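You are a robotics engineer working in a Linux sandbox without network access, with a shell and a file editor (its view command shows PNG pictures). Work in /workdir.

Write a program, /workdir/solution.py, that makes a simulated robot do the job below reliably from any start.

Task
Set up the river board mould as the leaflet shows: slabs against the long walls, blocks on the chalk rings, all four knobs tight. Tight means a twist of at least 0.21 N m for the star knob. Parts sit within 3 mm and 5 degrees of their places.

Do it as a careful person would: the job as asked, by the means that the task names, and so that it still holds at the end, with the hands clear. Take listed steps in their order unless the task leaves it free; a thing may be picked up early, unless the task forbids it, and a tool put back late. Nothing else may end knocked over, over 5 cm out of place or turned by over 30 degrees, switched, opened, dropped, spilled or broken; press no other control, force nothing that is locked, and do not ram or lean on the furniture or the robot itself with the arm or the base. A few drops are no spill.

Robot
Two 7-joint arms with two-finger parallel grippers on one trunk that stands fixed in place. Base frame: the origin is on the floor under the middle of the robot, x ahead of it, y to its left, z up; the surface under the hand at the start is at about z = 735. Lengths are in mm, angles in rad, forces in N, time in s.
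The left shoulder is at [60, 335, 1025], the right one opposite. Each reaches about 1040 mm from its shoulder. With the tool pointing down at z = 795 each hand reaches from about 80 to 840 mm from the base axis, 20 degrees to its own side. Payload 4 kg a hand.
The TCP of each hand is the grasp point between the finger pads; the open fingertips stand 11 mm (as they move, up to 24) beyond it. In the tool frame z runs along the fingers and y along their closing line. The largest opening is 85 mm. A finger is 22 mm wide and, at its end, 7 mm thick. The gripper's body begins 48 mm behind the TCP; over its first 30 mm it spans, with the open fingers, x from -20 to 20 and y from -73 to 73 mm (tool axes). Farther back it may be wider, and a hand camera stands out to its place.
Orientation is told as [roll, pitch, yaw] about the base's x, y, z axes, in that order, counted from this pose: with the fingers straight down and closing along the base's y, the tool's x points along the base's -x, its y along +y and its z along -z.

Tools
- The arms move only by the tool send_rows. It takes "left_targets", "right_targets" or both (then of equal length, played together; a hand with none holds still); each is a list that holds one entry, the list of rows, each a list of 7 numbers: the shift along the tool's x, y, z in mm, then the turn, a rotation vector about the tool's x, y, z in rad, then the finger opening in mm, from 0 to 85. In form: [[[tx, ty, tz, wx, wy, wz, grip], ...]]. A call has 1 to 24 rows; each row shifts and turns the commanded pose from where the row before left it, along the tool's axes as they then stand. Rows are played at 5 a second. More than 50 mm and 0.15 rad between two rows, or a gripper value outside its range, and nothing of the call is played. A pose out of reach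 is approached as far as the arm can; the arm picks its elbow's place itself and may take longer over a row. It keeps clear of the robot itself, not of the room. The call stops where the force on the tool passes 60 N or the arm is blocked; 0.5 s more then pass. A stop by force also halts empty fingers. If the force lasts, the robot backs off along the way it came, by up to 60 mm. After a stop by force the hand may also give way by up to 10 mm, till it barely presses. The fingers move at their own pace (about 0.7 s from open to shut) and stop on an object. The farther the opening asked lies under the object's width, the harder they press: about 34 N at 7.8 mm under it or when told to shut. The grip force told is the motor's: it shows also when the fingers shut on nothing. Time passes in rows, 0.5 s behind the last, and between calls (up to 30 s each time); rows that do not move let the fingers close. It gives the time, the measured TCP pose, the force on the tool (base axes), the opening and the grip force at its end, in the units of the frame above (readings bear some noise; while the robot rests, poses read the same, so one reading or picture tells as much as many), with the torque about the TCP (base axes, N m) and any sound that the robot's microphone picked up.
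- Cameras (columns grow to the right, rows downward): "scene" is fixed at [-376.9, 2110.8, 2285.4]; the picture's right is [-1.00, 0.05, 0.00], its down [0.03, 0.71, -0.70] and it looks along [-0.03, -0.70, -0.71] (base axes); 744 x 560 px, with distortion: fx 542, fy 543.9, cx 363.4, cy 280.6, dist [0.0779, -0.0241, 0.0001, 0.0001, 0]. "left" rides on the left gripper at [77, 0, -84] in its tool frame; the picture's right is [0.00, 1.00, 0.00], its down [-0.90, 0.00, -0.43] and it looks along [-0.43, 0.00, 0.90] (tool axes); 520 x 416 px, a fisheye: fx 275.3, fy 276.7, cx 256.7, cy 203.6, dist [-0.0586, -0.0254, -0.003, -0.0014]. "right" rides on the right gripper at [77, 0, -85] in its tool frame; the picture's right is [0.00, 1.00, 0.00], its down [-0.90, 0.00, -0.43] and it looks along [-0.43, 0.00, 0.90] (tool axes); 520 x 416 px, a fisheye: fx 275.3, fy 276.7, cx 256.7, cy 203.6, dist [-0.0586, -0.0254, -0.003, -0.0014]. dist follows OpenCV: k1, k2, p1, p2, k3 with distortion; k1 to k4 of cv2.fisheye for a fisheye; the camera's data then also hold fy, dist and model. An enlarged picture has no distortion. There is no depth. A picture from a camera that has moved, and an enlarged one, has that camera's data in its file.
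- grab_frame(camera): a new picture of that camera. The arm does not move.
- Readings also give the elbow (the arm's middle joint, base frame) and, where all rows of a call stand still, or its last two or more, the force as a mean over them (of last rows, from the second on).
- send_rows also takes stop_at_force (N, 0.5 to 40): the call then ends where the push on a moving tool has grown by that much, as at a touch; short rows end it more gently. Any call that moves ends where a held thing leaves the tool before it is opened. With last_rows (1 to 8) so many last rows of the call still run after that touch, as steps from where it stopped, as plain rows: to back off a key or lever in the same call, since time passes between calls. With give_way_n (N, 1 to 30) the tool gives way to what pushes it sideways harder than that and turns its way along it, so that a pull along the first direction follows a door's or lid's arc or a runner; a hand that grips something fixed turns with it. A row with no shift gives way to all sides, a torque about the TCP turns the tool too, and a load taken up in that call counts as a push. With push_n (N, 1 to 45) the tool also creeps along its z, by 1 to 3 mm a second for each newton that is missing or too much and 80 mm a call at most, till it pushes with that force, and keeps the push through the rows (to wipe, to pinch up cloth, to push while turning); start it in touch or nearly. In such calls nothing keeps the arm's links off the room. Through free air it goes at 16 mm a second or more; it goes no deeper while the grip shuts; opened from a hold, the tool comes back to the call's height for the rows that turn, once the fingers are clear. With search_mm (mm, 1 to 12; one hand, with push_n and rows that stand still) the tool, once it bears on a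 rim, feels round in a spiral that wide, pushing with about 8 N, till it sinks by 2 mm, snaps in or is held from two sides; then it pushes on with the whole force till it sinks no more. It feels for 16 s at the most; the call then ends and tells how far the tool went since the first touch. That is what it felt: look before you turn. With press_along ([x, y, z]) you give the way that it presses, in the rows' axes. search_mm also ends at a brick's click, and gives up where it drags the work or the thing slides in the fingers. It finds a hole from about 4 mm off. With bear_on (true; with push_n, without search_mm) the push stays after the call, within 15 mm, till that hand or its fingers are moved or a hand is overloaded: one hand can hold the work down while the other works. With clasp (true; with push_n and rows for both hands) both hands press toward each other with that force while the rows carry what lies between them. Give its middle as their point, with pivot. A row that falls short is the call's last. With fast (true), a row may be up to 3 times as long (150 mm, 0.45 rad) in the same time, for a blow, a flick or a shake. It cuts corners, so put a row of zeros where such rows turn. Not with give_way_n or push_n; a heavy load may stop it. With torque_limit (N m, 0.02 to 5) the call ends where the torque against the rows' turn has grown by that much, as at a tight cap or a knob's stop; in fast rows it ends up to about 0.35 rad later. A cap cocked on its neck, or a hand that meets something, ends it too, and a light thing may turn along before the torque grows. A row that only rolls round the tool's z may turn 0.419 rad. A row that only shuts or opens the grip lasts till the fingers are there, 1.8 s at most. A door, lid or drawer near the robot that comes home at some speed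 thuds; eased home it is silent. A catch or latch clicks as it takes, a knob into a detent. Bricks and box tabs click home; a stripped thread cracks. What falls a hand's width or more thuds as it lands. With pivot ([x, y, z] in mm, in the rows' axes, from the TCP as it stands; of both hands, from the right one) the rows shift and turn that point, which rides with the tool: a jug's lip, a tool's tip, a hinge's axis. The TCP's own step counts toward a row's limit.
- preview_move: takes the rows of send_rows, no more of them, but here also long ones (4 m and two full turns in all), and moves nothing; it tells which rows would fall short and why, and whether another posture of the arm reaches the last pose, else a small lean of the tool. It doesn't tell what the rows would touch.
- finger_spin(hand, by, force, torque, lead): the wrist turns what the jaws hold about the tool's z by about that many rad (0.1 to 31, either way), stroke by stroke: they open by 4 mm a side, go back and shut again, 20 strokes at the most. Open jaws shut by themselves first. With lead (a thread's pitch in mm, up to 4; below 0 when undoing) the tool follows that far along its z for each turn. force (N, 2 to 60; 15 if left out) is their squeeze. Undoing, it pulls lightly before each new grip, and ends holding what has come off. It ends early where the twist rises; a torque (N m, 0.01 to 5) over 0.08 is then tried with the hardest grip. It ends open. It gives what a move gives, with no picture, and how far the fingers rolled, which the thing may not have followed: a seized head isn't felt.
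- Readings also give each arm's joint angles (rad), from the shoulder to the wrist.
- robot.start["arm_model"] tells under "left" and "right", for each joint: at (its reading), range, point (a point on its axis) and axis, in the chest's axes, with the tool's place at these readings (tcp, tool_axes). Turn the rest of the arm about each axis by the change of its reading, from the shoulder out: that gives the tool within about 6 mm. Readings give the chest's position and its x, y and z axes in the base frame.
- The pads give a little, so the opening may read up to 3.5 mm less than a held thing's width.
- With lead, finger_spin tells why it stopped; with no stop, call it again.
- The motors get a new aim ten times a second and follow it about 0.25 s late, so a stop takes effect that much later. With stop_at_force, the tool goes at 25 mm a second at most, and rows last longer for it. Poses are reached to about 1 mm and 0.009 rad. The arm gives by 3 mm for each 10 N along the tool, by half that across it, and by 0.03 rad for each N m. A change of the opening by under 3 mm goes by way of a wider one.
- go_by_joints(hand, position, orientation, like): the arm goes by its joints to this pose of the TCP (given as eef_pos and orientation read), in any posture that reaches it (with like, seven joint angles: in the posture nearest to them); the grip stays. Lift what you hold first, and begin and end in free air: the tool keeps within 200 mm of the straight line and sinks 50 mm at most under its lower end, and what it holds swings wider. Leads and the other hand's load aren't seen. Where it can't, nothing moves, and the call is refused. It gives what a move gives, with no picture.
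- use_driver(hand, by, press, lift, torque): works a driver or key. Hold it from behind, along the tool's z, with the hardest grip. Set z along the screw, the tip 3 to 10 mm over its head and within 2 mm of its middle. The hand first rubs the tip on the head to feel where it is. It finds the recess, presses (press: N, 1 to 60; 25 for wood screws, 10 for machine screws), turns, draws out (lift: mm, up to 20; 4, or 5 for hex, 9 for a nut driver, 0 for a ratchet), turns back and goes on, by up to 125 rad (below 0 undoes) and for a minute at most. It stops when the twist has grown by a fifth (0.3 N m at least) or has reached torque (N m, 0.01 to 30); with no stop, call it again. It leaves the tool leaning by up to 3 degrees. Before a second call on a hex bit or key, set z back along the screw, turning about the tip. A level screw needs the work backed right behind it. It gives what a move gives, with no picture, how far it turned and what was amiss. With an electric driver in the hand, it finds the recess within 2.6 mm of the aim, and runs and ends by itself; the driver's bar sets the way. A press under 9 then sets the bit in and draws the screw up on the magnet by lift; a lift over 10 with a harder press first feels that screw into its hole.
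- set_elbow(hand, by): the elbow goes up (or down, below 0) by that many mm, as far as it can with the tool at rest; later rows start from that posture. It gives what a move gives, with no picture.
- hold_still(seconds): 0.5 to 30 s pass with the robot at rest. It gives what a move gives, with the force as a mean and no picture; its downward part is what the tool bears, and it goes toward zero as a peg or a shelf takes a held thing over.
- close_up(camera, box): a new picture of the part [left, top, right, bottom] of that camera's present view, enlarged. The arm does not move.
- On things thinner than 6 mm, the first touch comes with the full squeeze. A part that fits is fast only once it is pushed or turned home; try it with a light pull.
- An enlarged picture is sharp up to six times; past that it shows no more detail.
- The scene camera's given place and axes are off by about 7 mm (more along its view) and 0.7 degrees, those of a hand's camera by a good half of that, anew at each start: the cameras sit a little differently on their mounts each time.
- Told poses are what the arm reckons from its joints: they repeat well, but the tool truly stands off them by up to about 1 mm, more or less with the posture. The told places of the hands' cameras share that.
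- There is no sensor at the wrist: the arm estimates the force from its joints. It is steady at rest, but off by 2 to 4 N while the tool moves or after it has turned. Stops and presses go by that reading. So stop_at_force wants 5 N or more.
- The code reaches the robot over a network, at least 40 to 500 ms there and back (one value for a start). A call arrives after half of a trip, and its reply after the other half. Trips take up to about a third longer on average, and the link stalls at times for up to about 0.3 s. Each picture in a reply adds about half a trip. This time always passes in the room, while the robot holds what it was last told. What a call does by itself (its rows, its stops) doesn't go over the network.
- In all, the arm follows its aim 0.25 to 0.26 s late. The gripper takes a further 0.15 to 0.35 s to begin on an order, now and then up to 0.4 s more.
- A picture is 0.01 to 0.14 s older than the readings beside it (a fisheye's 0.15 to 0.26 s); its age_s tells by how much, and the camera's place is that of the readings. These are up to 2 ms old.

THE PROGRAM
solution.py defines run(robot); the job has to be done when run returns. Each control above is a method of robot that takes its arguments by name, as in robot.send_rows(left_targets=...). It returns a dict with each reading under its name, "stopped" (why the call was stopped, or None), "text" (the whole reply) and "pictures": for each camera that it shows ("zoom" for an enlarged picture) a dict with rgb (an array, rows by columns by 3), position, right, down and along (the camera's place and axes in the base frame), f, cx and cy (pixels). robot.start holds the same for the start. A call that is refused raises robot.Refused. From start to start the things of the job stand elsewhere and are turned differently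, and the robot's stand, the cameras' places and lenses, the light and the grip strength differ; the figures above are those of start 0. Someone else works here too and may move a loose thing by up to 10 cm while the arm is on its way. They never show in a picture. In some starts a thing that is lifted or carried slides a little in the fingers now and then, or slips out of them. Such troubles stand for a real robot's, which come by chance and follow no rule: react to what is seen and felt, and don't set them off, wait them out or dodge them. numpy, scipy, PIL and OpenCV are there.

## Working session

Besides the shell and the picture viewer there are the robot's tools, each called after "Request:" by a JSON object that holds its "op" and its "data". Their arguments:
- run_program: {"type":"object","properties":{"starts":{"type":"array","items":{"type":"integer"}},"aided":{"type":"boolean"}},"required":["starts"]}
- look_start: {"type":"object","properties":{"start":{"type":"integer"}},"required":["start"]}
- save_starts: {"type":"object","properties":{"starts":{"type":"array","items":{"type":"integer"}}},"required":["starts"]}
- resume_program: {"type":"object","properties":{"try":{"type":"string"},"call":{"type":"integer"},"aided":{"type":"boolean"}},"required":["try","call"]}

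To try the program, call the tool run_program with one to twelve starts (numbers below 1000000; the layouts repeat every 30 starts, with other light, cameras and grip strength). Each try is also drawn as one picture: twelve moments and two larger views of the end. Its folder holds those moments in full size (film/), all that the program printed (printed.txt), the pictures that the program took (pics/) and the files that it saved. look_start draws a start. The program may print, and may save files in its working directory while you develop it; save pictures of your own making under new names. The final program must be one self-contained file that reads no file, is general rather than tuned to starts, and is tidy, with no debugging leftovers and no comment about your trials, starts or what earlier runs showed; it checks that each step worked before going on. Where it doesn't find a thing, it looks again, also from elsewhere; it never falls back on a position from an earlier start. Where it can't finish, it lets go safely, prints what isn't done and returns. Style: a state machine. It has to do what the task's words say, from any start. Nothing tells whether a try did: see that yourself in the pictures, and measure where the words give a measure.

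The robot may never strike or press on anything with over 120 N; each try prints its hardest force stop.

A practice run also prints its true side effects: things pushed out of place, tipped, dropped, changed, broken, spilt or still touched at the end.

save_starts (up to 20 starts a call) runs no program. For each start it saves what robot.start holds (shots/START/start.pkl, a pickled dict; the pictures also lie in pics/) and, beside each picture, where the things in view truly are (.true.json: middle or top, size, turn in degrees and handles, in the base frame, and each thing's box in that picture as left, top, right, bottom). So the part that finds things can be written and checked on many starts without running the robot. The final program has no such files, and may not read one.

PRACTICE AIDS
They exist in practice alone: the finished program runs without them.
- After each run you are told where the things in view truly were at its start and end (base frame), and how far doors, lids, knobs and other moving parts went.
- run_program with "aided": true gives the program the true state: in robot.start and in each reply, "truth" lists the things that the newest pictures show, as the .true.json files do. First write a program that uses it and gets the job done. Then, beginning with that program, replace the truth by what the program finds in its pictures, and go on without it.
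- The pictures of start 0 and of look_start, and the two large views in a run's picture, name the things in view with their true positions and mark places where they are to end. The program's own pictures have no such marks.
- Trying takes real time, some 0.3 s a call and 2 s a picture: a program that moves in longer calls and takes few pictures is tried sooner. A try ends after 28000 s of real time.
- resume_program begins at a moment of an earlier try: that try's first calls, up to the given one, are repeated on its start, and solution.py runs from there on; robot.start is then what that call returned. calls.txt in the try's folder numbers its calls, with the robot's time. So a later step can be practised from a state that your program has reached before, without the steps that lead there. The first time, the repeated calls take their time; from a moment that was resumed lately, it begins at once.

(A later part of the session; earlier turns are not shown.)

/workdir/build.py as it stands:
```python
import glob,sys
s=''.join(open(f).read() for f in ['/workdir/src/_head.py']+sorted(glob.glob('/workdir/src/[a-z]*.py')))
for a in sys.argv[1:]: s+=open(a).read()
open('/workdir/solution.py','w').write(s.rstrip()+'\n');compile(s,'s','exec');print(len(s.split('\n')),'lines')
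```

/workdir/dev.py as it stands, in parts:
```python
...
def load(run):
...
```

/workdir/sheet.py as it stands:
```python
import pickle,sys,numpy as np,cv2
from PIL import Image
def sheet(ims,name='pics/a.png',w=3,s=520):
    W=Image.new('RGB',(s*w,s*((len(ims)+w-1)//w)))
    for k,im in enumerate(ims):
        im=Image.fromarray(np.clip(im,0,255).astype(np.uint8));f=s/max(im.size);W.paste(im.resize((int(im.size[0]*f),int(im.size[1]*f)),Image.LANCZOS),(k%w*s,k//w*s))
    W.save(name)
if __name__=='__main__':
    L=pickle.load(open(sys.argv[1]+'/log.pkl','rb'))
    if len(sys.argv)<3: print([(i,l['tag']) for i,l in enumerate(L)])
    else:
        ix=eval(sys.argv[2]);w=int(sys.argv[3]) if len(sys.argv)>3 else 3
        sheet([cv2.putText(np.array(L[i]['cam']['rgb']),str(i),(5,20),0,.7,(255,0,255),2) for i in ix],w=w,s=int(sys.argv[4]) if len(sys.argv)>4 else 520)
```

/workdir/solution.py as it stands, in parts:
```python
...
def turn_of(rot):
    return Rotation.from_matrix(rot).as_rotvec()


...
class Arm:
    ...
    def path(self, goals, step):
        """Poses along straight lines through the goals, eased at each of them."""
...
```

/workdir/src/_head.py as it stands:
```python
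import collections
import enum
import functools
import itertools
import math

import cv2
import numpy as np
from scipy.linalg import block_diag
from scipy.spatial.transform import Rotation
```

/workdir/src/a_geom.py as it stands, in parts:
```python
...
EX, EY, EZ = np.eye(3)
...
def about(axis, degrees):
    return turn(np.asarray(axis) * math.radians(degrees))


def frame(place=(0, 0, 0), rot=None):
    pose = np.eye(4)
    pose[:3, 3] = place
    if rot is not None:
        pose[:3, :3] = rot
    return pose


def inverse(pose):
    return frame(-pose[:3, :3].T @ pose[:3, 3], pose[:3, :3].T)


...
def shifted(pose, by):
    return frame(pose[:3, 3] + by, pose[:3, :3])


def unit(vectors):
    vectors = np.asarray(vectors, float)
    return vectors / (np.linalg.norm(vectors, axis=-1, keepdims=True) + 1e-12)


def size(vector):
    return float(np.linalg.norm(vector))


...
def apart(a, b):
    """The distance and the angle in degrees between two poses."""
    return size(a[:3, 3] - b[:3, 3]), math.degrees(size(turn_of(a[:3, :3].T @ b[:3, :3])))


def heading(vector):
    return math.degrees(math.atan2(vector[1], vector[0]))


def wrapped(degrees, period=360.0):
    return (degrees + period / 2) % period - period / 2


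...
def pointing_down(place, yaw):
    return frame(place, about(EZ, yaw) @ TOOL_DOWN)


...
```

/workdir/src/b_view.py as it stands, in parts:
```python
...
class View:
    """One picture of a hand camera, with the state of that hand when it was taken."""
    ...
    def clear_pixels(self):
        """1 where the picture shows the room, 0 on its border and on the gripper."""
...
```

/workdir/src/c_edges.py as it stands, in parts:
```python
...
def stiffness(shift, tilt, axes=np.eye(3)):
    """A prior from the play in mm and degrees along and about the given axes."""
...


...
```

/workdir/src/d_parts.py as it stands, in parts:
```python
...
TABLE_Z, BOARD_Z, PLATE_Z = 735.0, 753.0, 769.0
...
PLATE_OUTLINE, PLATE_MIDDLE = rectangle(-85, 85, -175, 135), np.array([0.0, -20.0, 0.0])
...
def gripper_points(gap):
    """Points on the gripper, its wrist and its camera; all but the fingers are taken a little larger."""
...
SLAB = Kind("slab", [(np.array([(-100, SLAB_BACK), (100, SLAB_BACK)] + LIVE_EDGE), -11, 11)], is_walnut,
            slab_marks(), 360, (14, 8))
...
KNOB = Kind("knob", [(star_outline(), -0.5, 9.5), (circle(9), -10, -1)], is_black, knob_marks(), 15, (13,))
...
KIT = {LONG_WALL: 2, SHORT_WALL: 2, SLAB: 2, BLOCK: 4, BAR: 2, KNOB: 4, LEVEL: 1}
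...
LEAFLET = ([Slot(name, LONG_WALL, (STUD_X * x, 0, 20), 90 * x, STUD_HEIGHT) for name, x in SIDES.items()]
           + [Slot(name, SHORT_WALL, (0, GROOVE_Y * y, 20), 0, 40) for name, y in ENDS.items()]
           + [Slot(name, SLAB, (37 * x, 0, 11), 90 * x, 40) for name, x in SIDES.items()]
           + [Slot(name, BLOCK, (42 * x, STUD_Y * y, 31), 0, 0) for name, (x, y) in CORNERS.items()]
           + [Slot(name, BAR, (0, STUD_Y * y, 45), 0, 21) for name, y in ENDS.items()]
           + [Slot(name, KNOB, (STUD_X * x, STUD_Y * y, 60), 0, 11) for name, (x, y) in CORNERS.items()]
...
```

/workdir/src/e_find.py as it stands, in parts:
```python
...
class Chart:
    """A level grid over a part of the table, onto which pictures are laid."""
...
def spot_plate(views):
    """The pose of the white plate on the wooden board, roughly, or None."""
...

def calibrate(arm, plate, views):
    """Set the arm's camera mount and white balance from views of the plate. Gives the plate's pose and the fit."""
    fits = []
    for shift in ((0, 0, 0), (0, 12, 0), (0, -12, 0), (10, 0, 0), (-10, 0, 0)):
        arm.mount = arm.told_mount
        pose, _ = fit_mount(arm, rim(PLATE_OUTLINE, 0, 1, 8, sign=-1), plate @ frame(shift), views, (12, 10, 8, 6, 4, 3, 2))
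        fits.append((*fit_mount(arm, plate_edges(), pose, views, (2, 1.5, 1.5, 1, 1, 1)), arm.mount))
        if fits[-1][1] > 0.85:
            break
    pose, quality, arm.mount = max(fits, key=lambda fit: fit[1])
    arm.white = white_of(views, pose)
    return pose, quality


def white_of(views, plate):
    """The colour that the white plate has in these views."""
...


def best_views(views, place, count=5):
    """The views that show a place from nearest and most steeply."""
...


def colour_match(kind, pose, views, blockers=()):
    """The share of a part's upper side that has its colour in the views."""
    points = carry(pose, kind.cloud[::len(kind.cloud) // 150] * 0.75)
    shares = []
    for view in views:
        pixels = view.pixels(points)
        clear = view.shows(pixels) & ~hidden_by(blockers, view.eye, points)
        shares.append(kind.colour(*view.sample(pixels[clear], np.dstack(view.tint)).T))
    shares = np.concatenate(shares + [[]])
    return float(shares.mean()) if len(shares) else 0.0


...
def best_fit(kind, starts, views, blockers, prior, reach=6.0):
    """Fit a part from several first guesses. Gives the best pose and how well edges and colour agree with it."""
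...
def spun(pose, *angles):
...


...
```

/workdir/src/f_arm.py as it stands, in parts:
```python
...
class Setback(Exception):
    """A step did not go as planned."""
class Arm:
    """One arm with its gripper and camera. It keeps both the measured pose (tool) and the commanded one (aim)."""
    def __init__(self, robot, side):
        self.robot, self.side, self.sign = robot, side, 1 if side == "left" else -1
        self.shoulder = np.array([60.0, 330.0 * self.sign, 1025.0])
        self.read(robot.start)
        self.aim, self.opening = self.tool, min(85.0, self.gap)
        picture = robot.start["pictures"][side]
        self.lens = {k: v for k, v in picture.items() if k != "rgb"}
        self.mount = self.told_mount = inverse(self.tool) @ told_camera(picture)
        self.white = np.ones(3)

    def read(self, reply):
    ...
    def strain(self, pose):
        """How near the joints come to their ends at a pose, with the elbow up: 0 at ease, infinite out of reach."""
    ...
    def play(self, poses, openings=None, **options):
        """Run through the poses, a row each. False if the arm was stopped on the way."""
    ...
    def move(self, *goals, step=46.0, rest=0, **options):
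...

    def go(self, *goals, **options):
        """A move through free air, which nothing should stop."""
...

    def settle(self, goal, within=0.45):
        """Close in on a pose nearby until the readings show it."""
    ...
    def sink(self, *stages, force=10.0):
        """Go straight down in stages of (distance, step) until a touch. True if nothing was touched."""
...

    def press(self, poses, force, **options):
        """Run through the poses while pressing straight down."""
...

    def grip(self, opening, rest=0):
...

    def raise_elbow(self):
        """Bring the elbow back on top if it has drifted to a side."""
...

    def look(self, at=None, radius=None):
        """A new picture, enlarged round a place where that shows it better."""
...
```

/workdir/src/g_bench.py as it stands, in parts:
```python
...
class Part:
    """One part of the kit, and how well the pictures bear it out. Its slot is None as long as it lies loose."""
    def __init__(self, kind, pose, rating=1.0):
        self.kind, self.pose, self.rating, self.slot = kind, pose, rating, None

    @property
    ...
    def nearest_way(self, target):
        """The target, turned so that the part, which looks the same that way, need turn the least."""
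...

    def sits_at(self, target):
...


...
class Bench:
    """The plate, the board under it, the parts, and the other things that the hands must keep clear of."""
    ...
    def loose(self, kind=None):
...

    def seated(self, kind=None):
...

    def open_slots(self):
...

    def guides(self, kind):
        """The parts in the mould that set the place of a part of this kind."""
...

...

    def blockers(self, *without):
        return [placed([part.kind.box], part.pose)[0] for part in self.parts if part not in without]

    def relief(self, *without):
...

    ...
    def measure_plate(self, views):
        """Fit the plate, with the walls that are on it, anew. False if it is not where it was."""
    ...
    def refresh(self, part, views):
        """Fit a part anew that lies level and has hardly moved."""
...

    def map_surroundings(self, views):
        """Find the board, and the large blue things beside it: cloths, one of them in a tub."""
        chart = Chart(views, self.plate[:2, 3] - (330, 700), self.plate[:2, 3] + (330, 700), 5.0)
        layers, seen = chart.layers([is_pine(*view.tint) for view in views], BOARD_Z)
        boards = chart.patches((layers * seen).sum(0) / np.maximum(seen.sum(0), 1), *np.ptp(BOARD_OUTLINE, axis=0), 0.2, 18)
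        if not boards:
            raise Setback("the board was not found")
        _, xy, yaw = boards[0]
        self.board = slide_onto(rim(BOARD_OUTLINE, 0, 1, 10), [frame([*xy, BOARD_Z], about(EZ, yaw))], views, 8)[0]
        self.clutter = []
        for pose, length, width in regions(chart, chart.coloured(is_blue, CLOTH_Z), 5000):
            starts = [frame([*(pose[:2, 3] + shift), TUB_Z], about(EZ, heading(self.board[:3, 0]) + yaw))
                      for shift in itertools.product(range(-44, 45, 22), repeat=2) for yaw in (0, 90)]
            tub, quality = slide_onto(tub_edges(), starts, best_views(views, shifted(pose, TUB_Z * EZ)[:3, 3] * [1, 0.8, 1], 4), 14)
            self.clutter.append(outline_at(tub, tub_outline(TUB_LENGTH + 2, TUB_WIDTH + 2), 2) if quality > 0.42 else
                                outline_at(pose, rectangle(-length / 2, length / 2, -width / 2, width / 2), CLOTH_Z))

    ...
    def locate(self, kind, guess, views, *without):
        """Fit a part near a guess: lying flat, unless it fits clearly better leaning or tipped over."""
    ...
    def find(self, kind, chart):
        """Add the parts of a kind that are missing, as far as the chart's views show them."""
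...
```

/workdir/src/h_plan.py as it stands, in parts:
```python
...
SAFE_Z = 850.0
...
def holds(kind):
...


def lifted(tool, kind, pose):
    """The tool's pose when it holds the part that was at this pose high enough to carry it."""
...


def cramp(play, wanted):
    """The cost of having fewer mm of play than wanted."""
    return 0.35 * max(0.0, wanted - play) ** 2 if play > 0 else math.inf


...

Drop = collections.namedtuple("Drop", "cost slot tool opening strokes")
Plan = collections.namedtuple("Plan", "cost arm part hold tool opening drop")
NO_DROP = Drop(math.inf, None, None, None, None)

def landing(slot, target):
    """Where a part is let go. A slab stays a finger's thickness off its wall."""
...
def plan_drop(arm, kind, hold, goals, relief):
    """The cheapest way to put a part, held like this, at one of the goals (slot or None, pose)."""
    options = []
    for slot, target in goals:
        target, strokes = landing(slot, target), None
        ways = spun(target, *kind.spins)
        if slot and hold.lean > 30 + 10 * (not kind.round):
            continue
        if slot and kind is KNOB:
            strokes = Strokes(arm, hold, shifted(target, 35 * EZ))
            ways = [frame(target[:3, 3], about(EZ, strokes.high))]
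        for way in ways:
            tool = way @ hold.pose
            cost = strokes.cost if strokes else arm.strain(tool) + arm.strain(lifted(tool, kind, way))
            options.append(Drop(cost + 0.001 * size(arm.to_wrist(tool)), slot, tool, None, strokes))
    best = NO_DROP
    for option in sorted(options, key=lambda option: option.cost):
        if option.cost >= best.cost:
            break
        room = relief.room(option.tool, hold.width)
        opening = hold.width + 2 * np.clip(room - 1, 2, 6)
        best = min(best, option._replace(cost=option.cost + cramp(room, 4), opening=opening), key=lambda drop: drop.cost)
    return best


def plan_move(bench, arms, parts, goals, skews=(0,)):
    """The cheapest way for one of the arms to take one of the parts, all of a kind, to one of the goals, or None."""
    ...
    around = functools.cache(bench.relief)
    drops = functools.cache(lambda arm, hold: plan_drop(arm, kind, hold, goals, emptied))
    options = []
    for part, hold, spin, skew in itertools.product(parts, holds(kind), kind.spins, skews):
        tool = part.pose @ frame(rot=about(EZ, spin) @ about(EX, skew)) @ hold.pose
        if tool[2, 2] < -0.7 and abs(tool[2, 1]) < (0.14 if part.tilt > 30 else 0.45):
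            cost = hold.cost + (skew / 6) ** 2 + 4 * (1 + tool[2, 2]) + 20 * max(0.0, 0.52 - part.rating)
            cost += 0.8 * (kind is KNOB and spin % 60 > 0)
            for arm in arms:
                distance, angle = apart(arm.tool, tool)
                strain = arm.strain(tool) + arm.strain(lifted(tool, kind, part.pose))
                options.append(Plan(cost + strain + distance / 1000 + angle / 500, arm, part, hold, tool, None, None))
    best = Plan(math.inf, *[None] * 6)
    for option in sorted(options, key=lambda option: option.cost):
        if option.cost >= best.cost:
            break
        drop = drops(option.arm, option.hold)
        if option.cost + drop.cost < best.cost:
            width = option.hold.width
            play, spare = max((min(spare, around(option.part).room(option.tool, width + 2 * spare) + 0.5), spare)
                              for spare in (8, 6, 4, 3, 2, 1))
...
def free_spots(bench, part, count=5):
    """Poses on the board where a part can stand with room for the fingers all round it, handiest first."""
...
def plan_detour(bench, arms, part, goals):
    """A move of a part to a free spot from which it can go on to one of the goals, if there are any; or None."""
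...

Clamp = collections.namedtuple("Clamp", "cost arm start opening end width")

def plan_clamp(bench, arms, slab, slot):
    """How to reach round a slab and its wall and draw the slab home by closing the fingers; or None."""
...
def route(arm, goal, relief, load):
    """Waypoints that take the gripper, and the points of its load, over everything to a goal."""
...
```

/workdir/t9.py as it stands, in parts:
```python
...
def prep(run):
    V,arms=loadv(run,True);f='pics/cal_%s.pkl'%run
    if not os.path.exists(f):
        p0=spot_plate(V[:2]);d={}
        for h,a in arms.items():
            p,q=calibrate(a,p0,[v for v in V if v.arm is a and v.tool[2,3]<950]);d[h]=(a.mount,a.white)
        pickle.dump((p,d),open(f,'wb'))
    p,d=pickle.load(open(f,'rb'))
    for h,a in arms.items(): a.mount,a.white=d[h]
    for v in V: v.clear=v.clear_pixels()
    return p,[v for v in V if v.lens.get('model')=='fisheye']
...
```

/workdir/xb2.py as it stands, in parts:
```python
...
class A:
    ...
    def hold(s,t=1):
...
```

```bash
cd /workdir; python - <<'E'
import re
p='src/h_plan.py';s=open(p).read()
s=s.replace('''Plan = collections.namedtuple("Plan", "cost arm part hold tool opening drop")''','''Plan = collections.namedtuple("Plan", "cost arm part hold held tool opening drop")''')
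s=s.replace('''Drop = collections.namedtuple("Drop", "cost slot tool opening strokes")''','''Drop = collections.namedtuple("Drop", "cost slot target tool opening strokes")''')
s=s.replace("NO_DROP = Drop(math.inf, None, None, None, None)","NO_DROP = Drop(math.inf, *[None] * 5)")
s=s.replace("slot, tool, None, strokes))","slot, target, tool, None, strokes))")
s=s.replace('''            for arm in arms:
                distance, angle = apart(arm.tool, tool)''','''            held = inverse(hold.pose) @ frame(rot=about(EZ, -spin))
            for arm in arms:
                distance, angle = apart(arm.tool, tool)''')
s=s.replace("arm, part, hold, tool, None, None))","arm, part, hold, held, tool, None, None))")
s=s.replace("best = Plan(math.inf, *[None] * 6)","best = Plan(math.inf, *[None] * 7)")
open(p,'w').write(s)
E
cat > src/i_job.py <<'E'
# ---------------------------------------------------------------- the job, as a state machine

State = enum.Enum("State", "FIND_PLATE CALIBRATE SURVEY CHOOSE SEARCH APPROACH GRASP CARRY ALIGN INSERT START_THREAD "
                           "SPIN TIGHTEN RELEASE SLIDE CHECK INSPECT RECOVER SET_DOWN FINISH DONE")

# Where the left hand looks from: x and y from the plate's middle, height and yaw. The right hand mirrors them.
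PLATE_STATIONS = [(-20, 0, 915, 40), (-50, 0, 930, 160), (-20, 0, 915, 270)]
TABLE_STATIONS = [(-200, 70, 960, 20), (-170, 200, 970, 270), (30, 300, 970, 270), (30, 330, 970, 90), (-150, 380, 970, 90)]

KNOB_FLATS, KNOB_TIPS, KNOB_PITCH = 27.6, 31.9, 1.0
FULL_SQUEEZE_AT = 7.8
TIGHTENING_GRIP = 21.0
MOST_SETBACKS = 30


class Job:
    """Each state has a method of its name, which does that step, checks it and gives the next state."""

    def __init__(self, robot):
        self.robot = robot
        self.arms = [Arm(robot, side) for side in ("left", "right")]
        self.views = [View(robot.start["pictures"][arm.side], arm) for arm in self.arms]
        self.arm = self.bench = self.plan = self.part = self.held = self.screwing = None
        self.setbacks = 0
        self.tries = collections.Counter()

    def step(self, state):
        try:
            return getattr(self, state.name.lower())()
        except (Setback, self.robot.Refused) as trouble:
            print(f"{state.name}: {trouble}")
            self.setbacks += 1
            if state is State.FINISH:
                return State.DONE
            return State.RECOVER if self.setbacks < MOST_SETBACKS else State.FINISH

    # ------------------------------------------------------------ getting about

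    def travel(self, arm, goal, **options):
        """Take a hand, with what it holds, over everything to a pose."""
        arm.raise_elbow()
        if self.bench is None or self.bench.board is None:
            arm.go(goal, **options)
        elif self.held is None or arm is not self.arm:
            arm.go(*route(arm, goal, self.bench.relief(), np.zeros((0, 3))), **options)
        else:
            arm.go(*route(arm, goal, self.bench.relief(self.part), carry(self.held, self.part.kind.hull)), **options)

    def park(self, arm):
        goal = pointing_down([480, 470 * arm.sign, 1000], 90 * arm.sign)
        if apart(arm.tool, goal)[0] > 20:
            self.travel(arm, goal)

    def use(self, arm):
        for other in self.arms:
            if other is not arm:
                self.park(other)
        self.arm = arm

    def rise(self, height=SAFE_Z):
        """Take the fingertips straight up to a height."""
        self.arm.go(with_tips_at(self.arm.aim, self.arm.gap, height), step=16, rest=2)

    def look_from(self, place, yaw):
        """A picture from above a place, or from as near to it as the arm gets with ease."""
        arm, home = self.arm, np.array([420, 200 * self.arm.sign, place[2]])
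        poses = [pointing_down(place + share * (home - place), yaw) for share in np.linspace(0, 1, 16)]
        arm.opening = 85.0
        self.travel(arm, next((pose for pose in poses if arm.strain(pose) < 1), poses[-1]), rest=2)
        return arm.look()

    def look_from_station(self, x, y, z, yaw):
        middle = carry(self.bench.plate, PLATE_MIDDLE)
        return self.look_from(np.array([middle[0] + x, middle[1] + y * self.arm.sign, z]), yaw * self.arm.sign)

    def look_at(self, part):
        return self.arm.look(part.place, 40) if part.kind.round else self.arm.look()

    # ------------------------------------------------------------ finding things

    def find_plate(self):
        plate = None if self.tries["plate"] else spot_plate(self.views)
        self.tries["plate"] += 1
        if plate is None:
            self.views = []
            for arm in self.arms:
                self.use(arm)
                self.views += [self.look_from(np.array([x, 120 * arm.sign, 1020]), yaw * arm.sign)
                               for x, yaw in ((420, 0), (520, 60 + 30 * (self.tries["plate"] % 3)))]
            plate = spot_plate(self.views)
        if plate is None:
            raise Setback("the plate was not found")
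        self.bench = Bench(plate)
        return State.CALIBRATE

    def calibrate(self):
        """Learn from the plate how each camera sits on its hand and how it shows colours, and look over the table."""
        bench, self.views = self.bench, []
        for arm in self.arms:
            self.use(arm)
            wide, near = [], []
            for station in PLATE_STATIONS:
                wide.append(self.look_from_station(*station))
                near.append(arm.look(carry(bench.plate, 20 * EZ), 110))
            plate, quality = fit_camera(arm, bench.plate, wide + near)
            if quality < 0.6:
                self.bench = None
                raise Setback("the plate did not show clearly")
            bench.plate = plate
            self.views += wide + [self.look_from_station(*station) for station in TABLE_STATIONS]
        return self.take_stock()

    def survey(self):
        """Look over the whole table again."""
        self.views = []
        for arm in sorted(self.arms, key=lambda arm: arm is not self.arm):
            self.use(arm)
            sway = 25 * (self.tries["survey"] % 3 - 1)
            self.views += [self.look_from_station(x, y + sway, z, yaw + sway / 2) for x, y, z, yaw in PLATE_STATIONS + TABLE_STATIONS]
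        self.tries["survey"] += 1
        self.bench.measure_plate(best_views(self.views, self.bench.plate[:3, 3]))
        return self.take_stock()

    def take_stock(self):
        bench = self.bench
        bench.map_surroundings(self.views)
        bench.parts = bench.seated()
        chart = Chart(self.views, bench.plate[:2, 3] - (265, 540), bench.plate[:2, 3] + (200, 560), 3.0)
        for kind in KIT:
            bench.find(kind, chart)
        return State.CHOOSE

    def search(self):
        """Look round the place where a part was lost."""
        kind, place = self.part.kind, self.part.place
        views = [self.look_from(np.r_[place[:2] - 40 * about(EZ, yaw)[:2, 0] * [-1, -1], 960], yaw)
                 for yaw in self.arm.sign * np.array([60, 170, 280])]
        self.views = views + self.views
        self.bench.find(kind, Chart(views, place[:2] - 220, place[:2] + 220, 2.5))
        return State.CHOOSE

    # ------------------------------------------------------------ choosing and fetching a part

    def choose(self):
        """Pick the next step of the leaflet, the part for it and the hand."""
        bench, slots = self.bench, self.bench.open_slots()
        if not slots:
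            return State.INSPECT
        kind = slots[0].kind
        self.tries[kind] += 1
        if self.tries[kind] > 3 * KIT[kind] + 6:
            return State.FINISH
        parts = bench.loose(kind)
        if not parts:
            return State.SURVEY if self.tries["survey"] < 4 else State.FINISH
        for part, slot in itertools.product(parts, slots):
            if slot.kind is SLAB is kind and stands_off(part, bench.target(slot)):
                self.part = part
                return State.SLIDE
        self.plan = plan_next(bench, self.arms, parts)
        if self.plan is None:
            raise Setback(f"no hand can get at a {kind.name}")
        self.part = self.plan.part
        return State.APPROACH

    def approach(self):
        """Go over the part and see where it lies now."""
        bench, part = self.bench, self.part
        self.use(self.plan.arm)
        for _ in range(3):
            self.arm.opening = self.plan.opening
            above = over_part(self.plan)
            self.travel(self.arm, above, rest=2)
            if not self.relocate(part):
                bench.parts.remove(part)
                return State.SEARCH
            drop = self.plan.drop
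            self.plan = plan_move(bench, [self.arm], [part], bench.goals(part.kind) if drop.slot else [(None, drop.target)])
            if self.plan is None:
                return State.CHOOSE
            distance, angle = apart(over_part(self.plan), above)
            if distance < 12 and angle < 20:
                break
        return State.GRASP

    def relocate(self, part):
        """Fit a part anew in a fresh picture, and in the earlier ones too if it has not moved. False if it is gone."""
        bench, view = self.bench, self.look_at(part)
        pose, rating = bench.locate(part.kind, part.pose, [view], part)
        if rating > 0.4 and part.tilt > 1 and size(pose[:3, 3] - part.place) < 5:
            pose = bench.locate(part.kind, pose, [view] + best_views(self.views, part.place, 3), part)[0]
        if rating > 0.4:
            part.pose, part.rating = pose, rating
        return rating > 0.4

    def grasp(self):
        arm, plan = self.arm, self.plan
        arm.opening = plan.opening
        self.travel(arm, over_part(plan)) if apart(arm.tool, over_part(plan))[0] > 12 else arm.go(over_part(plan))
        arm.settle(over_part(plan))
        arm.move(plan.tool, step=5, stop_at_force=10)
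        if apart(arm.tool, plan.tool)[0] > 3:
            raise Setback(f"a finger met something beside a {self.part.kind.name}")
        arm.grip(plan.hold.width - 12)
        if not self.grips():
            raise Setback(f"the fingers did not close on a {self.part.kind.name}")
        arm.strength, self.held = arm.squeeze, plan.held
        arm.go(shifted(arm.aim, 30 * EZ), step=10)
        return State.CARRY

    def grips(self):
        """Whether the fingers stand as they would on the part."""
        spare = self.arm.gap - self.plan.hold.width
        return -3.5 < spare < (5.5 if self.part.kind is KNOB else 2.5) and self.arm.squeeze > 5

    def carry(self):
        drop = self.plan.drop
        self.travel(self.arm, lifted(drop.tool, self.part.kind, drop.tool @ self.held), rest=2)
        if not self.grips():
            raise Setback(f"a {self.part.kind.name} slipped out")
        return State.ALIGN

    # ------------------------------------------------------------ putting it in place

    def align(self):
        """Measure the part in the fingers and its place below, and bring the one just over the other."""
        arm, bench, part, slot = self.arm, self.bench, self.part, self.plan.drop.slot
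        for attempt in range(4):
            part.pose = arm.tool @ self.held
            views = [arm.look()] + ([arm.look(part.place - 15 * EZ, 50)] if part.kind.round and attempt else [])
            self.held = inverse(arm.tool) @ bench.fit_held(part, arm.tool, views)
            if slot:
                if not bench.measure_plate(views):
                    raise Setback("the plate is not where it was")
                for guide in bench.guides(part.kind):
                    bench.refresh(guide, views)
            above = shifted(self.seat(), self.headroom() * EZ)
            if arm.strain(above) == math.inf or bench.relief(part).room(self.seat(), arm.gap) < 0:
                raise Setback(f"the {part.kind.name} cannot be put down as it is held")
            distance, angle = apart(arm.tool, above)
            if distance < 1.5 and angle < 1.0:
                arm.settle(above)
                return State.INSERT
            arm.go(above, step=12, rest=2)
        raise Setback(f"the {part.kind.name} could not be lined up")

    def seat(self):
        """The tool's pose when the held part is at its place."""
        drop = self.plan.drop
        target = landing(drop.slot, self.bench.target(drop.slot)) if drop.slot else drop.target
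        return Part(self.part.kind, drop.tool @ self.held).nearest_way(target) @ inverse(self.held)

    def headroom(self):
        slot = self.plan.drop.slot
        return (slot.entry if slot else 0) + (24 if self.part.kind.round or not slot else 6)

    def insert(self):
        """Lower the part, slowly where it enters its guides and where it lands."""
        arm, slot, bottom = self.arm, self.plan.drop.slot, self.seat()[2, 3]
        entry = slot.entry if slot else 0
        screwed = slot and slot.kind is KNOB
        stages = [(self.headroom() - entry - 3, 5), (6, 2)] + ([] if screwed else [(entry - 7, 5), (min(6, entry - 1), 2)])
        arm.sink(*stages)
        if screwed:
            if abs(arm.tool[2, 3] - bottom - entry) > 4:
                raise Setback("the knob did not meet its stud")
            return State.START_THREAD
        if entry > 10 and abs(arm.tool[2, 3] - bottom - entry) < 3:
            arm.press([arm.aim] * 4, 10, search_mm=4)
            arm.sink((arm.tool[2, 3] - bottom - 4, 4), (3, 2))
        if arm.tool[2, 3] - bottom > 1.8:
            raise Setback(f"the {self.part.kind.name} did not go down")
        return State.RELEASE

    def release(self):
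        arm, part, drop = self.arm, self.part, self.plan.drop
        if self.held is not None:
            part.pose = arm.tool @ self.held
        self.held = self.screwing = None
        arm.grip(KNOB_TIPS + 10 if part.kind is KNOB and drop.slot else drop.opening)
        self.rise(max(SAFE_Z, top_of(part) + 15))
        return State.CHECK

    def check(self):
        """See where the part has ended up."""
        bench, part, view = self.bench, self.part, self.look_at(self.part)
        pose, rating = best_fit(part.kind, spun(part.pose, *[(0,), (0, 20, 40)][part.kind is KNOB]), [view], bench.blockers(part),
                                stiffness([3, 3, 0.5], [0.5, 0.5, 5]), 3.0)
        if rating > 0.4:
            part.pose, part.rating = pose, rating
        elif not self.relocate(part):
            bench.parts.remove(part)
            return State.SEARCH
        for slot, target in bench.goals(part.kind):
            if part.sits_at(target):
                part.slot = slot
        return State.CHOOSE

    def slide(self):
        """Draw a slab against its wall by closing the fingers round both."""
        bench, slab = self.bench, self.part
        slot, target = next(goal for goal in bench.goals(SLAB) if stands_off(slab, goal[1]))
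        clamp = plan_clamp(bench, self.arms, slab, slot)
        if clamp is None:
            raise Setback("no hand can reach round the slab and its wall")
        self.use(clamp.arm)
        arm, above = clamp.arm, with_tips_at(clamp.start, clamp.opening, PLATE_Z + 50)
        arm.opening = clamp.opening
        self.travel(arm, above)
        arm.settle(above)
        arm.move(clamp.start, step=4, stop_at_force=10)
        if apart(arm.tool, clamp.start)[0] > 3:
            raise Setback("a finger met something beside the slab")
        arm.go(clamp.end, step=3)
        arm.grip(clamp.width - 3)
        if arm.gap < clamp.width + 1.5:
            slab.pose = target @ frame([carry(inverse(target), slab.place)[0], 0, 0])
        arm.grip(clamp.width + 8)
        self.rise()
        return State.CHECK

    # ------------------------------------------------------------ knobs

    def start_thread(self):
        """Press the knob on its stud and turn it until the thread takes it down."""
        arm, strokes, top = self.arm, self.plan.drop.strokes, self.arm.tool[2, 3]
        axis, sweep = frame((arm.tool @ self.held)[:3, 3]), min(180, strokes.high - strokes.low)
        arm.press([axis @ frame(rot=about(EZ, -angle)) @ inverse(axis) @ arm.aim
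                   for angle in np.linspace(0, sweep, math.ceil(sweep / 8.3) + 1)[1:]], 5)
        self.part.pose = arm.tool @ self.held
        if self.part.place[2] - self.bench.target(self.plan.drop.slot)[2, 3] > 8.5:
            raise Setback("the knob's thread did not take")
        self.screwing = Screwing(arm, strokes, self.part, self.bench.target(self.plan.drop.slot))
        self.held = None
        return State.SPIN

    def spin(self):
        """Run the knob down with a light grip, until it stays behind in the fingers."""
        while self.screwing.turned < 12 * 360:
            if not self.screwing.stroke():
                return State.TIGHTEN
        raise Setback("the knob turns without end")

    def tighten(self):
        """Turn on with a firm grip. The star only forces the fingers apart at about twice the twist that is asked."""
        return State.RELEASE if self.screwing.forces_fingers_apart() else State.SPIN

    # ------------------------------------------------------------ trouble, and the end

    def recover(self):
        """Back straight up, and go on from what the hand holds."""
        arm, part = self.arm, self.part
        if self.held is not None and self.grips():
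            self.tries[part] += 1
            arm.go(lifted(arm.aim, part.kind, arm.aim @ self.held), step=10)
            return State.CARRY if self.tries[part] % 3 else State.SET_DOWN
        lost, self.screwing = self.held is not None, None
        if lost:
            part.pose, self.held = arm.tool @ self.held, None
            self.bench.parts.remove(part)
        if arm:
            arm.grip(max(arm.opening, arm.gap + 4 * (arm.squeeze > 2)))
            self.rise(SAFE_Z + 20)
        if self.bench is None or self.bench.board is None:
            return State.FIND_PLATE
        return State.SEARCH if lost else State.CHOOSE

    def set_down(self):
        """Put the held part on a free spot of the board, to be taken anew."""
        spots = [(None, spot) for spot in free_spots(self.bench, self.part)]
        drop = plan_drop(self.arm, self.part.kind, self.plan.hold, spots, self.bench.relief(self.part))
        if drop is NO_DROP:
            raise Setback("there is no free spot")
        self.plan = self.plan._replace(drop=drop)
        return State.CARRY

    def inspect(self):
        return State.FINISH

    def finish(self):
        for arm in self.arms:
            self.park(arm)
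        undone = self.bench.open_slots() if self.bench else LEAFLET
        print("Not done: " + ", ".join(slot.name for slot in undone) if undone else "The mould is set up.")
        return State.DONE


def run(robot):
    job, state = Job(robot), State.FIND_PLATE
    while state is not State.DONE:
        state = job.step(state)
E
cat > src/h_screw.py <<'E'
class Screwing:
    """A knob on its stud, and the strokes of the hand that turns it. Angles fall as it is done up."""

    def __init__(self, arm, strokes, knob, seat):
        self.arm, self.strokes, self.knob, self.seat = arm, strokes, knob, seat[:3, 3]
        self.angle = strokes.high + wrapped(heading((arm.tool @ inverse(strokes.hold.pose))[:3, 0]) - strokes.high + 140) - 140
        self.flats = heading(knob.pose[:3, 0])
        self.height, self.turned = knob.place[2] - self.seat[2], 0.0

    def tool(self, angle, height):
        return self.strokes.tool(self.seat + max(height, 0.0) * EZ, angle)

    def sweep(self, to, carrying, **options):
        """Turn the hand to an angle; with the knob in its fingers it follows the thread down."""
        count = math.ceil(abs(to - self.angle) / (8.3 if self.strokes.hold.lean else 17.0 if carrying else 23.5))
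        sunk = carrying * KNOB_PITCH * (self.angle - to) / 360
        through = self.arm.play([self.tool(self.angle + u * (to - self.angle), self.height - u * sunk)
                                 for u in np.linspace(0, 1, count + 1)[1:]], **options)
        if not through:
            to = (self.angle + to) / 2 + wrapped(heading((self.arm.tool @ inverse(self.strokes.hold.pose))[:3, 0]) - (self.angle + to) / 2)
        if carrying:
            self.turned += self.angle - to
            self.height -= KNOB_PITCH * (self.angle - to) / 360
            self.flats = to + np.interp(self.arm.gap, [KNOB_FLATS + 0.8, KNOB_FLATS + 2.4, KNOB_TIPS], [0, 15, 30])
            self.knob.pose = frame(self.seat + max(self.height, 0.0) * EZ, about(EZ, self.flats))
        self.angle = to
        return through

    def take_hold(self, force):
        """Open, go back to the start of a stroke and shut on two flats of the star with a force."""
        arm = self.arm
        arm.grip(KNOB_TIPS + 8)
        arm.settle(self.tool(self.angle, self.height), 0.9)
        arm.go(self.tool(self.angle, self.height)) if apart(arm.aim, self.tool(self.angle, self.height))[1] > 1e-3 else None
        if not self.sweep(self.strokes.high - (self.strokes.high - self.flats) % 60, False):
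            raise Setback("the open fingers met something at a knob")
        arm.settle(self.tool(self.angle, self.height), 0.9)
        arm.grip(KNOB_FLATS - FULL_SQUEEZE_AT * min(1.0, force / arm.strength))
        if not KNOB_FLATS - 1.5 < arm.gap < KNOB_TIPS + 1.5:
            raise Setback("the fingers did not close on the knob")

    def stroke(self):
        """One light stroke. False if the knob did not keep up with the fingers."""
        self.take_hold(9.0)
        gap, room = self.arm.gap, self.angle - self.strokes.low
        through = self.sweep(self.angle - room + (room - 30) % 60, True, torque_limit=0.3)
        return through and abs(self.arm.gap - gap) < 0.9

    def forces_fingers_apart(self):
        """Turn in small steps with a firm grip. True once the star, held by its flats, rides the fingers open."""
        self.take_hold(TIGHTENING_GRIP)
        on_flats = False
        for _ in range(int(min(130, self.angle - self.strokes.low) // 8)):
            on_flats |= self.arm.gap < KNOB_FLATS + 1.0
            self.sweep(self.angle - 8, True)
            if on_flats and self.arm.gap > KNOB_FLATS + 1.4:
                return True
        return False


E
python - <<'E'
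p='/workdir/src/h_plan.py';s=open(p).read()
s=s.replace('''Clamp = collections.namedtuple(''','''def plan_next(bench, arms, parts):
    """The best move for one of the parts: straight to a place in the mould or, where that is hard, to a free spot."""
    goals = bench.goals(parts[0].kind)
    upright = [part for part in parts if part.tilt < 30]
    direct = plan_move(bench, arms, upright, goals) if upright else None
    if direct and (direct.cost < 7.5 or direct.part.moved_aside):
        return direct
    plans = [plan_detour(bench, arms, part, goals) for part in parts]
    return min(filter(None, plans + [direct]), key=lambda plan: plan.cost, default=None)


def over_part(plan):
    """The tool's pose before a grasp: backed off upward, square to the line of closing."""
    way = unit(EZ - plan.tool[2, 1] * plan.tool[:3, 1])
    rise = with_tips_at(plan.tool, plan.opening, max(top_of(plan.part) + 15, 812))[2, 3] - plan.tool[2, 3]
    return shifted(plan.tool, way * rise / way[2])


def stands_off(slab, target):
    """Whether a slab lies in the mould, short of its wall."""
    x, y, z = carry(inverse(target), slab.place)
    return abs(x) < 3 and -1 < y < 24 and abs(z) < 3 and apart(slab.pose, target)[1] < 10


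Clamp = collections.namedtuple(''')
s=s.replace('''def cramp(''','''def with_tips_at(tool, gap, height):
    """The tool's pose, raised if need be until no part of the gripper is under a height."""
    return shifted(tool, max(0.0, height - carry(tool, gripper_points(round(gap)))[:, 2].min()) * EZ)


def top_of(part):
    return carry(part.pose, part.kind.hull)[:, 2].max()


def cramp(''')
open(p,'w').write(s)
p='/workdir/src/g_bench.py';s=open(p).read()
s=s.replace('''        self.kind, self.pose, self.rating, self.slot = kind, pose, rating, None
''','''        self.kind, self.pose, self.rating = kind, pose, rating
        self.slot, self.moved_aside = None, False
''')
s=s.replace('''    def blockers(self, *without):''','''    def goals(self, kind):
        return [(slot, self.target(slot)) for slot in self.open_slots() if slot.kind is kind]

    def blockers(self, *without):''')
s=s.replace('''    def map_surroundings(''','''    def fit_held(self, part, tool, views):
        """Fit a part between the pads, where it can only slide and swing about the line of closing."""
        prior = stiffness([5, 0.4, 3], [0.5, 8, 5 if part.kind is KNOB else 0.5], tool[:3, :3])
        pose, rating = best_fit(part.kind, [part.pose], views, self.blockers(part), prior, 4.0)
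        if rating < 0.4:
            raise Setback(f"the {part.kind.name} does not show in the fingers")
        part.pose, part.rating = pose, rating
        return pose

    def map_surroundings(''')
open(p,'w').write(s)
p='/workdir/src/e_find.py';s=open(p).read()
s=s.replace("def calibrate(arm, plate, views):","def fit_camera(arm, plate, views):")
s=s.replace('''    arm.white = white_of(views, pose)
''','''    for view in views:
        view.clear = view.clear_pixels()
    arm.white = white_of(views, pose)
''')
open(p,'w').write(s)
p='/workdir/src/f_arm.py';s=open(p).read()
s=s.replace("        self.white = np.ones(3)\n","        self.white, self.strength = np.ones(3), 34.0\n")
open(p,'w').write(s)
E
sed -i 's/calibrate(a,/fit_camera(a,/' t9.py; python build.py
```

```text
1795 lines
```

```bash
cd /workdir; python - <<'E'
p='/workdir/src/h_screw.py';s=open(p).read()
s=s.replace('''        arm.go(self.tool(self.angle, self.height)) if apart(arm.aim, self.tool(self.angle, self.height))[1] > 1e-3 else None
''','')
s=s.replace("for u in np.linspace(0, 1, count + 1)[1:]], **options)","for u in np.linspace(0, 1, count + 1)], **options)")
open(p,'w').write(s)
p='/workdir/src/i_job.py';s=open(p).read()
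s=s.replace("place[:2] - 40 * about(EZ, yaw)[:2, 0] * [-1, -1]","place[:2] + 40 * about(EZ, yaw)[:2, 0]")
s=s.replace('''        self.held = self.screwing = None
        arm.grip(KNOB''','''        self.held = self.screwing = None
        part.moved_aside |= drop.slot is None
        arm.grip(KNOB''')
s=s.replace('''        self.travel(arm, over_part(plan)) if apart(arm.tool, over_part(plan))[0] > 12 else arm.go(over_part(plan))
        arm.settle''','''        arm.go(over_part(plan), step=20)
        arm.settle''')
s=s.replace('''            if distance < 12 and angle < 20:
                break
        return State.GRASP''','''            if distance < 20 and angle < 20:
                return State.GRASP
        return State.CHOOSE''')
open(p,'w').write(s)
E
cat > trace.py <<'E'


# ---- development tracing
import pickle, time, io, sys, os
np.set_printoptions(precision=2, suppress=True, linewidth=220)
_OUT = open('out.txt', 'w'); _LOG = open('log.pks', 'wb'); _N = [0, 0]; _T = [0.0]
def say(*a): print(*a, file=_OUT, flush=True)
_print = print
def print(*a): say('!!', *a); _print(('%.0f ' % _T[0]) + ' '.join(map(str, a))[:110])
def pz(p): return 'None' if p is None else f"{p[:3,3]} yaw {heading(p[:3,0]):.1f} up {p[:3,2]*100}"
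def dump(kind, **kw): pickle.dump(dict(kind=kind, call=_N[0], **kw), _LOG); _LOG.flush()
def _who():
    f = sys._getframe(2); n = []
    while f and len(n) < 2:
        if f.f_code.co_name not in ('play', 'move', 'wait', '_read', 'read', '_vinit', 'look', '<listcomp>', 'step', '_step', 'run'): n.append(f.f_code.co_name)
        f = f.f_back
    return '<'.join(n)
_read0 = Arm.read
def _read(s, r):
    _read0(s, r); h = s.side; _T[0] = r['time']
    extra = [l for l in r.get('text', '').split('\n') if l and not l.startswith(('time', 'left_', 'right_', 'chest', 'left joints', 'right joints'))]
    say(' #%d' % _N[0], r['time'], _who(), h[0], r[h+'_eef_pos'], r[h+'_orientation'], 'F', r[h+'_force'], 'M', r[h+'_moment'], 'gap', r[h+'_finger_gap'], r[h+'_grasp_force'], 'q', np.array(r[h+'_joint angles']), ' | '.join(extra)[:330] if _N[0] else '')
Arm.read = _read
_vinit0 = View.__init__
def _vinit(s, picture, arm):
    _vinit0(s, picture, arm); s.number = _N[1]; _N[1] += 1
    dump('view', cam=picture, hand=arm.side, gap=arm.gap, told_mount=arm.told_mount, mount=arm.mount, white=arm.white, tag=_who(), number=s.number)
    say(' view', s.number, _who(), arm.side[0], picture.get('model', 'zoom'))
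View.__init__ = _vinit
class _Robot:
    def __init__(s, r): s.r = r; s.start = r.start; s.Refused = r.Refused
    def __getattr__(s, n):
        def f(**kw):
            _N[0] += 1
            return getattr(s.r, n)(**kw)
        return f
class _P(pickle.Pickler):
    def persistent_id(s, o):
        if isinstance(o, Kind): return ('kind', o.name)
        if isinstance(o, Slot): return ('slot', o.name)
        if isinstance(o, _Robot): return ('robot',)
        if isinstance(o, View): return ('view', o.number, o.arm.side)
        if isinstance(o, type) and o.__name__ in globals() and globals()[o.__name__] is o and o.__name__ != 'Rotation': return ('class', o.__name__)
        if type(o) in (Plan, Drop): return ('nt', type(o).__name__, o._asdict())
    def reducer_override(s, o):
        if type(o) in (Job, Arm, Bench, Part, Hold, Strokes, Screwing): return (object.__new__, (type(o),), o.__dict__)
        return NotImplemented
_step0 = Job.step
def _step(s, state):
    b = io.BytesIO(); _P(b).dump(s); dump('job', state=state.name, job=b.getvalue(), views=_N[1], time=_T[0])
    t = time.process_time(); say('==', state.name, '#%d' % _N[0], 't %.0f' % _T[0])
    new = _step0(s, state); p = s.part
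    if state.name in ('CALIBRATE', 'SURVEY', 'SEARCH') and s.bench:
        say('   plate', pz(s.bench.plate))
        for q in s.bench.loose(): say('   part', q.kind.name, pz(q.pose), '%.2f' % q.rating)
    elif state.name in ('CHOOSE', 'APPROACH') and s.plan:
        P = s.plan; say('   plan', P.part.kind.name, pz(P.part.pose), 'r%.2f' % P.part.rating, P.arm.side, 'cost %.1f' % P.cost, 'hold', P.hold.pose[:3, 3], 'lean', P.hold.lean, 'open %.0f/%.0f/%.0f' % (P.hold.width, P.opening, P.drop.opening), P.drop.slot and P.drop.slot.name)
    elif p and s.bench: say('   ', p.kind.name, pz(inverse(s.bench.plate) @ p.pose), 'r%.2f' % p.rating, p.slot and p.slot.name, '| plate', pz(s.bench.plate)[:38], s.screwing and 'turned %.0f h %.1f' % (s.screwing.turned, s.screwing.height) or '')
    say('   cpu %.1f' % (time.process_time() - t))
    return new
Job.step = _step
_fh0 = Bench.fit_held
def _fh(s, part, tool, views):
    a = part.pose
    try: return _fh0(s, part, tool, views)
    finally: say('   held shift', (part.pose[:3, 3] - a[:3, 3]) @ tool[:3, :3], 'turn', np.degrees(turn_of(part.pose[:3, :3] @ a[:3, :3].T)) @ tool[:3, :3], 'r%.2f' % part.rating)
Bench.fit_held = _fh
exec(open('/workdir/restore.py').read()) if 'RESUME' in globals() else None
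_run0 = run
def run(robot):
    t = time.time()
    try:
        if 'RESUME' in globals():
            job, state, rec = restore(*RESUME, _Robot(robot)); _N[:] = rec['call'], rec['views']
            for v in job.views: dump('view', **{k: x for k, x in v.log.items() if k not in ('kind', 'call')})
            while state is not State.DONE and state.name not in globals().get('STOP_AT', ()): state = job.step(state)
        else: _run0(_Robot(robot))
    except BaseException:
        import traceback; say(traceback.format_exc()); _print(traceback.format_exc()[-300:])
    _print('real %.0f cpu %.0f calls %d pics %d' % (time.time() - t, time.process_time(), _N[0], _N[1]))
E
cat > restore.py <<'E'
import pickle, io, types
def records(run):
    out = []
    with open(f'/workdir/runs/{run}/log.pks', 'rb') as f:
        while True:
            try: out.append(pickle.load(f))
            except Exception: return out
def rebuild(l, arm):
    v = object.__new__(View); gap, mount = arm.gap, arm.mount; arm.gap = l['gap']
    globals().get('_vinit0', View.__init__)(v, l['cam'], arm); arm.gap = gap; v.number = l['number']; v.log = l
    return v
def restore(run, call, robot=None, state=None, R=None):
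    R = R or records(run); rec = [l for l in R if l['kind'] == 'job' and l['call'] == call and state in (None, l['state'])][0]
    class U(pickle.Unpickler):
        def persistent_load(s, p):
            if p[0] == 'kind': return [k for k in KIT if k.name == p[1]][0]
            if p[0] == 'slot': return [k for k in LEAFLET if k.name == p[1]][0]
            if p[0] == 'robot': return robot
            if p[0] == 'class': return globals()[p[1]]
            if p[0] == 'nt': return globals()[p[1]](**{k: p[2].get(k) for k in globals()[p[1]]._fields})
            return p
    job = U(io.BytesIO(rec['job'])).load(); V = {l['number']: l for l in R if l['kind'] == 'view'}
    arms = {a.side: a for a in job.arms}
    job.views = [rebuild(V[p[1]], arms[p[2]]) for p in job.views]
    globals()['view_no'] = lambda n: rebuild(V[n], arms[V[n]['hand']])
    return job, State[rec['state']], rec
E
python build.py trace.py; cat >> dev.py <<'E'
exec(open('/workdir/restore.py').read())
E
cat > /tmp/fake.py <<'E'
import pickle,os
os.makedirs('/workdir/runs/fake',exist_ok=True);os.chdir('/workdir/runs/fake')
g={'__name__':'solution'};exec(open('/workdir/solution.py').read(),g)
class R:
    start=pickle.load(open('/workdir/shots/5/start.pkl','rb'))
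    class Refused(Exception): pass
    def send_rows(s,**k): print(k.keys(),len(list(k.values())[0][0]));raise KeyError
g['run'](R())
os.chdir('/workdir');import sys;sys.path.insert(0,'.')
import dev
j,s,r=dev.restore('fake',0,state='CALIBRATE');print(j.bench.plate,s,j.views)
E
python /tmp/fake.py
```

```text
1875 linesTraceback (most recent call last):
  File "<string>", line 1871, in run
  File "<string>", line 1792, in run
  File "<string>", line 1423, in __init__
  File "<string>", line 750, in __init__
  File "<string>", line 1816, in _read
  File "<string>", line 1801, in say
TypeError: print() got an unexpected keyword argument 'file'

During handling of the above exception, another exception occurred:

Traceback (most recent call last):
  File "/tmp/fake.py", line 8, in <module>
    g['run'](R())
    ~~~~~~~~^^^^^
  File "<string>", line 1873, in run
  File "<string>", line 1801, in say
TypeError: print() got an unexpected keyword argument 'file'
```

```bash
cd /workdir; sed -i 's/^def say(\*a): print(\*a, file=_OUT, flush=True)/def say(*a): _print(*a, file=_OUT, flush=True)/' trace.py; python build.py trace.py;  python /tmp/fake.py; cat lay.txt | head -40 | cut -c1-200
```

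```text
1875 lines
dict_keys(['right_targets']) 12
move
  File "<string>", line 797, in play
  File "<string>", line 1829, in f
  File "/tmp/fake.py", line 7, in send_rows
    def send_rows(s,**k): print(k.keys(),len(list(k.values())[0][0]));raise KeyError
                                                                      ^^^^^^^^^^^^^^
KeyError

real 0 cpu 1 calls 1 pics 2
[[  1.   0.   0. 530.]
 [  0.   1.   0.  -5.]
 [  0.   0.   1. 769.]
 [  0.   0.   0.   1.]] State.CALIBRATE [<dev.View object at 0x7f3f5768e660>, <dev.View object at 0x7f3f57415a90>]
== 0 [431.4, 159.1, 1061.9] [411.8, -206.5, 1078.1] [-0.2, -0.0, 1024.8]
   clamp bar [560.0, -431.0, 758.0] [172.0, 24.0, 10.0] 0.0 0 [753.0, 763.0] 
   clamp bar [560.0, 275.0, 758.0] [172.0, 24.0, 10.0] 0.0 0 [753.0, 763.0] 
   hold-down block [446.0, 6.0, 762.0] [24.0, 24.0, 18.0] 48.0 0 [753.0, 770.0] 
   hold-down block [450.0, -124.0, 762.0] [24.0, 24.0, 18.0] -90.0 0 [753.0, 770.0] 
   hold-down block [450.0, -66.0, 762.0] [24.0, 24.0, 18.0] -90.0 0 [753.0, 770.0] 
   hold-down block [450.0, 50.0, 762.0] [24.0, 24.0, 18.0] -90.0 0 [753.0, 770.0] 
   live-edge walnut slab [560.0, -362.0, 764.0] [200.0, 48.0, 22.0] 0.0 0 [753.0, 775.0] 
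   live-edge walnut slab [560.0, -282.0, 764.0] [200.0, 48.0, 22.0] 0.0 0 [753.0, 775.0] 
   long mould wall [540.0, 125.0, 773.0] [250.0, 16.0, 40.0] -180.0 0 [753.0, 793.0] 
   long mould wall [540.0, 175.0, 773.0] [250.0, 16.0, 40.0] -180.0 0 [753.0, 793.0] 
   round spirit level [341.0, 135.0, 751.0] [32.0, 32.0, 15.0] -90.0 90 [732.0, 770.0] 
   short mould wall [439.0, 223.0, 773.0] [128.0, 12.0, 40.0] 0.0 0 [753.0, 793.0] 
   short mould wall [589.0, 218.0, 773.0] [128.0, 12.0, 40.0] 12.0 0 [753.0, 793.0] 
   star knob [371.0, 50.0, 763.0] [32.0, 28.0, 20.0] 37.0 0 [753.0, 773.0] 
   star knob [388.0, -21.0, 763.0] [32.0, 28.0, 20.0] -90.0 0 [753.0, 773.0] 
   star knob [408.0, -139.0, 763.0] [32.0, 28.0, 20.0] 176.0 0 [753.0, 773.0] 
== 1 [517.4, 166.2, 1030.6] [477.7, -259.0, 1045.6] [0.2, -0.1, 1024.9]
   clamp bar [510.0, -381.0, 758.0] [172.0, 24.0, 10.0] 0.0 0 [753.0, 763.0] 
   clamp bar [552.0, 331.0, 758.0] [172.0, 24.0, 10.0] 161.0 0 [753.0, 763.0] 
   hold-down block [374.0, -15.0, 762.0] [24.0, 24.0, 18.0] -1.0 0 [753.0, 770.0] 
   hold-down block [400.0, -74.0, 762.0] [24.0, 24.0, 18.0] -90.0 0 [753.0, 770.0] 
   hold-down block [400.0, 42.0, 762.0] [24.0, 24.0, 18.0] -90.0 0 [753.0, 770.0] 
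   hold-down block [402.0, 116.0, 762.0] [24.0, 24.0, 18.0] -39.0 0 [753.0, 770.0] 
   live-edge walnut slab [510.0, -312.0, 764.0] [200.0, 48.0, 22.0] 0.0 0 [753.0, 775.0] 
   live-edge walnut slab [510.0, -232.0, 764.0] [200.0, 48.0, 22.0] 0.0 0 [753.0, 775.0] 
   long mould wall [490.0, 175.0, 773.0] [250.0, 16.0, 40.0] -180.0 0 [753.0, 793.0] 
   long mould wall [490.0, 225.0, 773.0] [250.0, 16.0, 40.0] -180.0 0 [753.0, 793.0] 
   round spirit level [348.0, -173.0, 760.0] [32.0, 32.0, 15.0] 32.0 0 [753.0, 768.0] 
   short mould wall [360.0, 334.0, 773.0] [128.0, 12.0, 40.0] -96.0 0 [753.0, 793.0] 
   short mould wall [551.0, 273.0, 773.0] [128.0, 12.0, 40.0] 0.0 0 [753.0, 793.0] 
   star knob [289.0, 1.0, 749.0] [32.0, 28.0, 20.0] 110.0 90 [728.0, 770.0] 
   star knob [313.0, -45.0, 763.0] [32.0, 28.0, 20.0] 76.0 0 [753.0, 773.0] 
   star knob [317.0, 134.0, 763.0] [32.0, 28.0, 20.0] 66.0 0 [753.0, 773.0] 
== 2 [485.8, 243.8, 1010.4] [510.7, -185.7, 1001.0] [0.0, 0.1, 1024.8]
   clamp bar [527.0, -428.0, 753.0] [172.0, 24.0, 10.0] -49.0 10 [735.0, 771.0] 
   clamp bar [610.0, 325.0, 758.0] [172.0, 24.0, 10.0] 0.0 0 [753.0, 763.0] 
   hold-down block [467.0, 137.0, 762.0] [24.0, 24.0, 18.0] 82.0 0 [753.0, 770.0] 
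   hold-down block [480.0, 71.0, 762.0] [24.0, 24.0, 18.0] -6.0 0 [753.0, 770.0] 
   hold-down block [500.0, -16.0, 762.0] [24.0, 24.0, 18.0] -90.0 0 [753.0, 770.0] 
```

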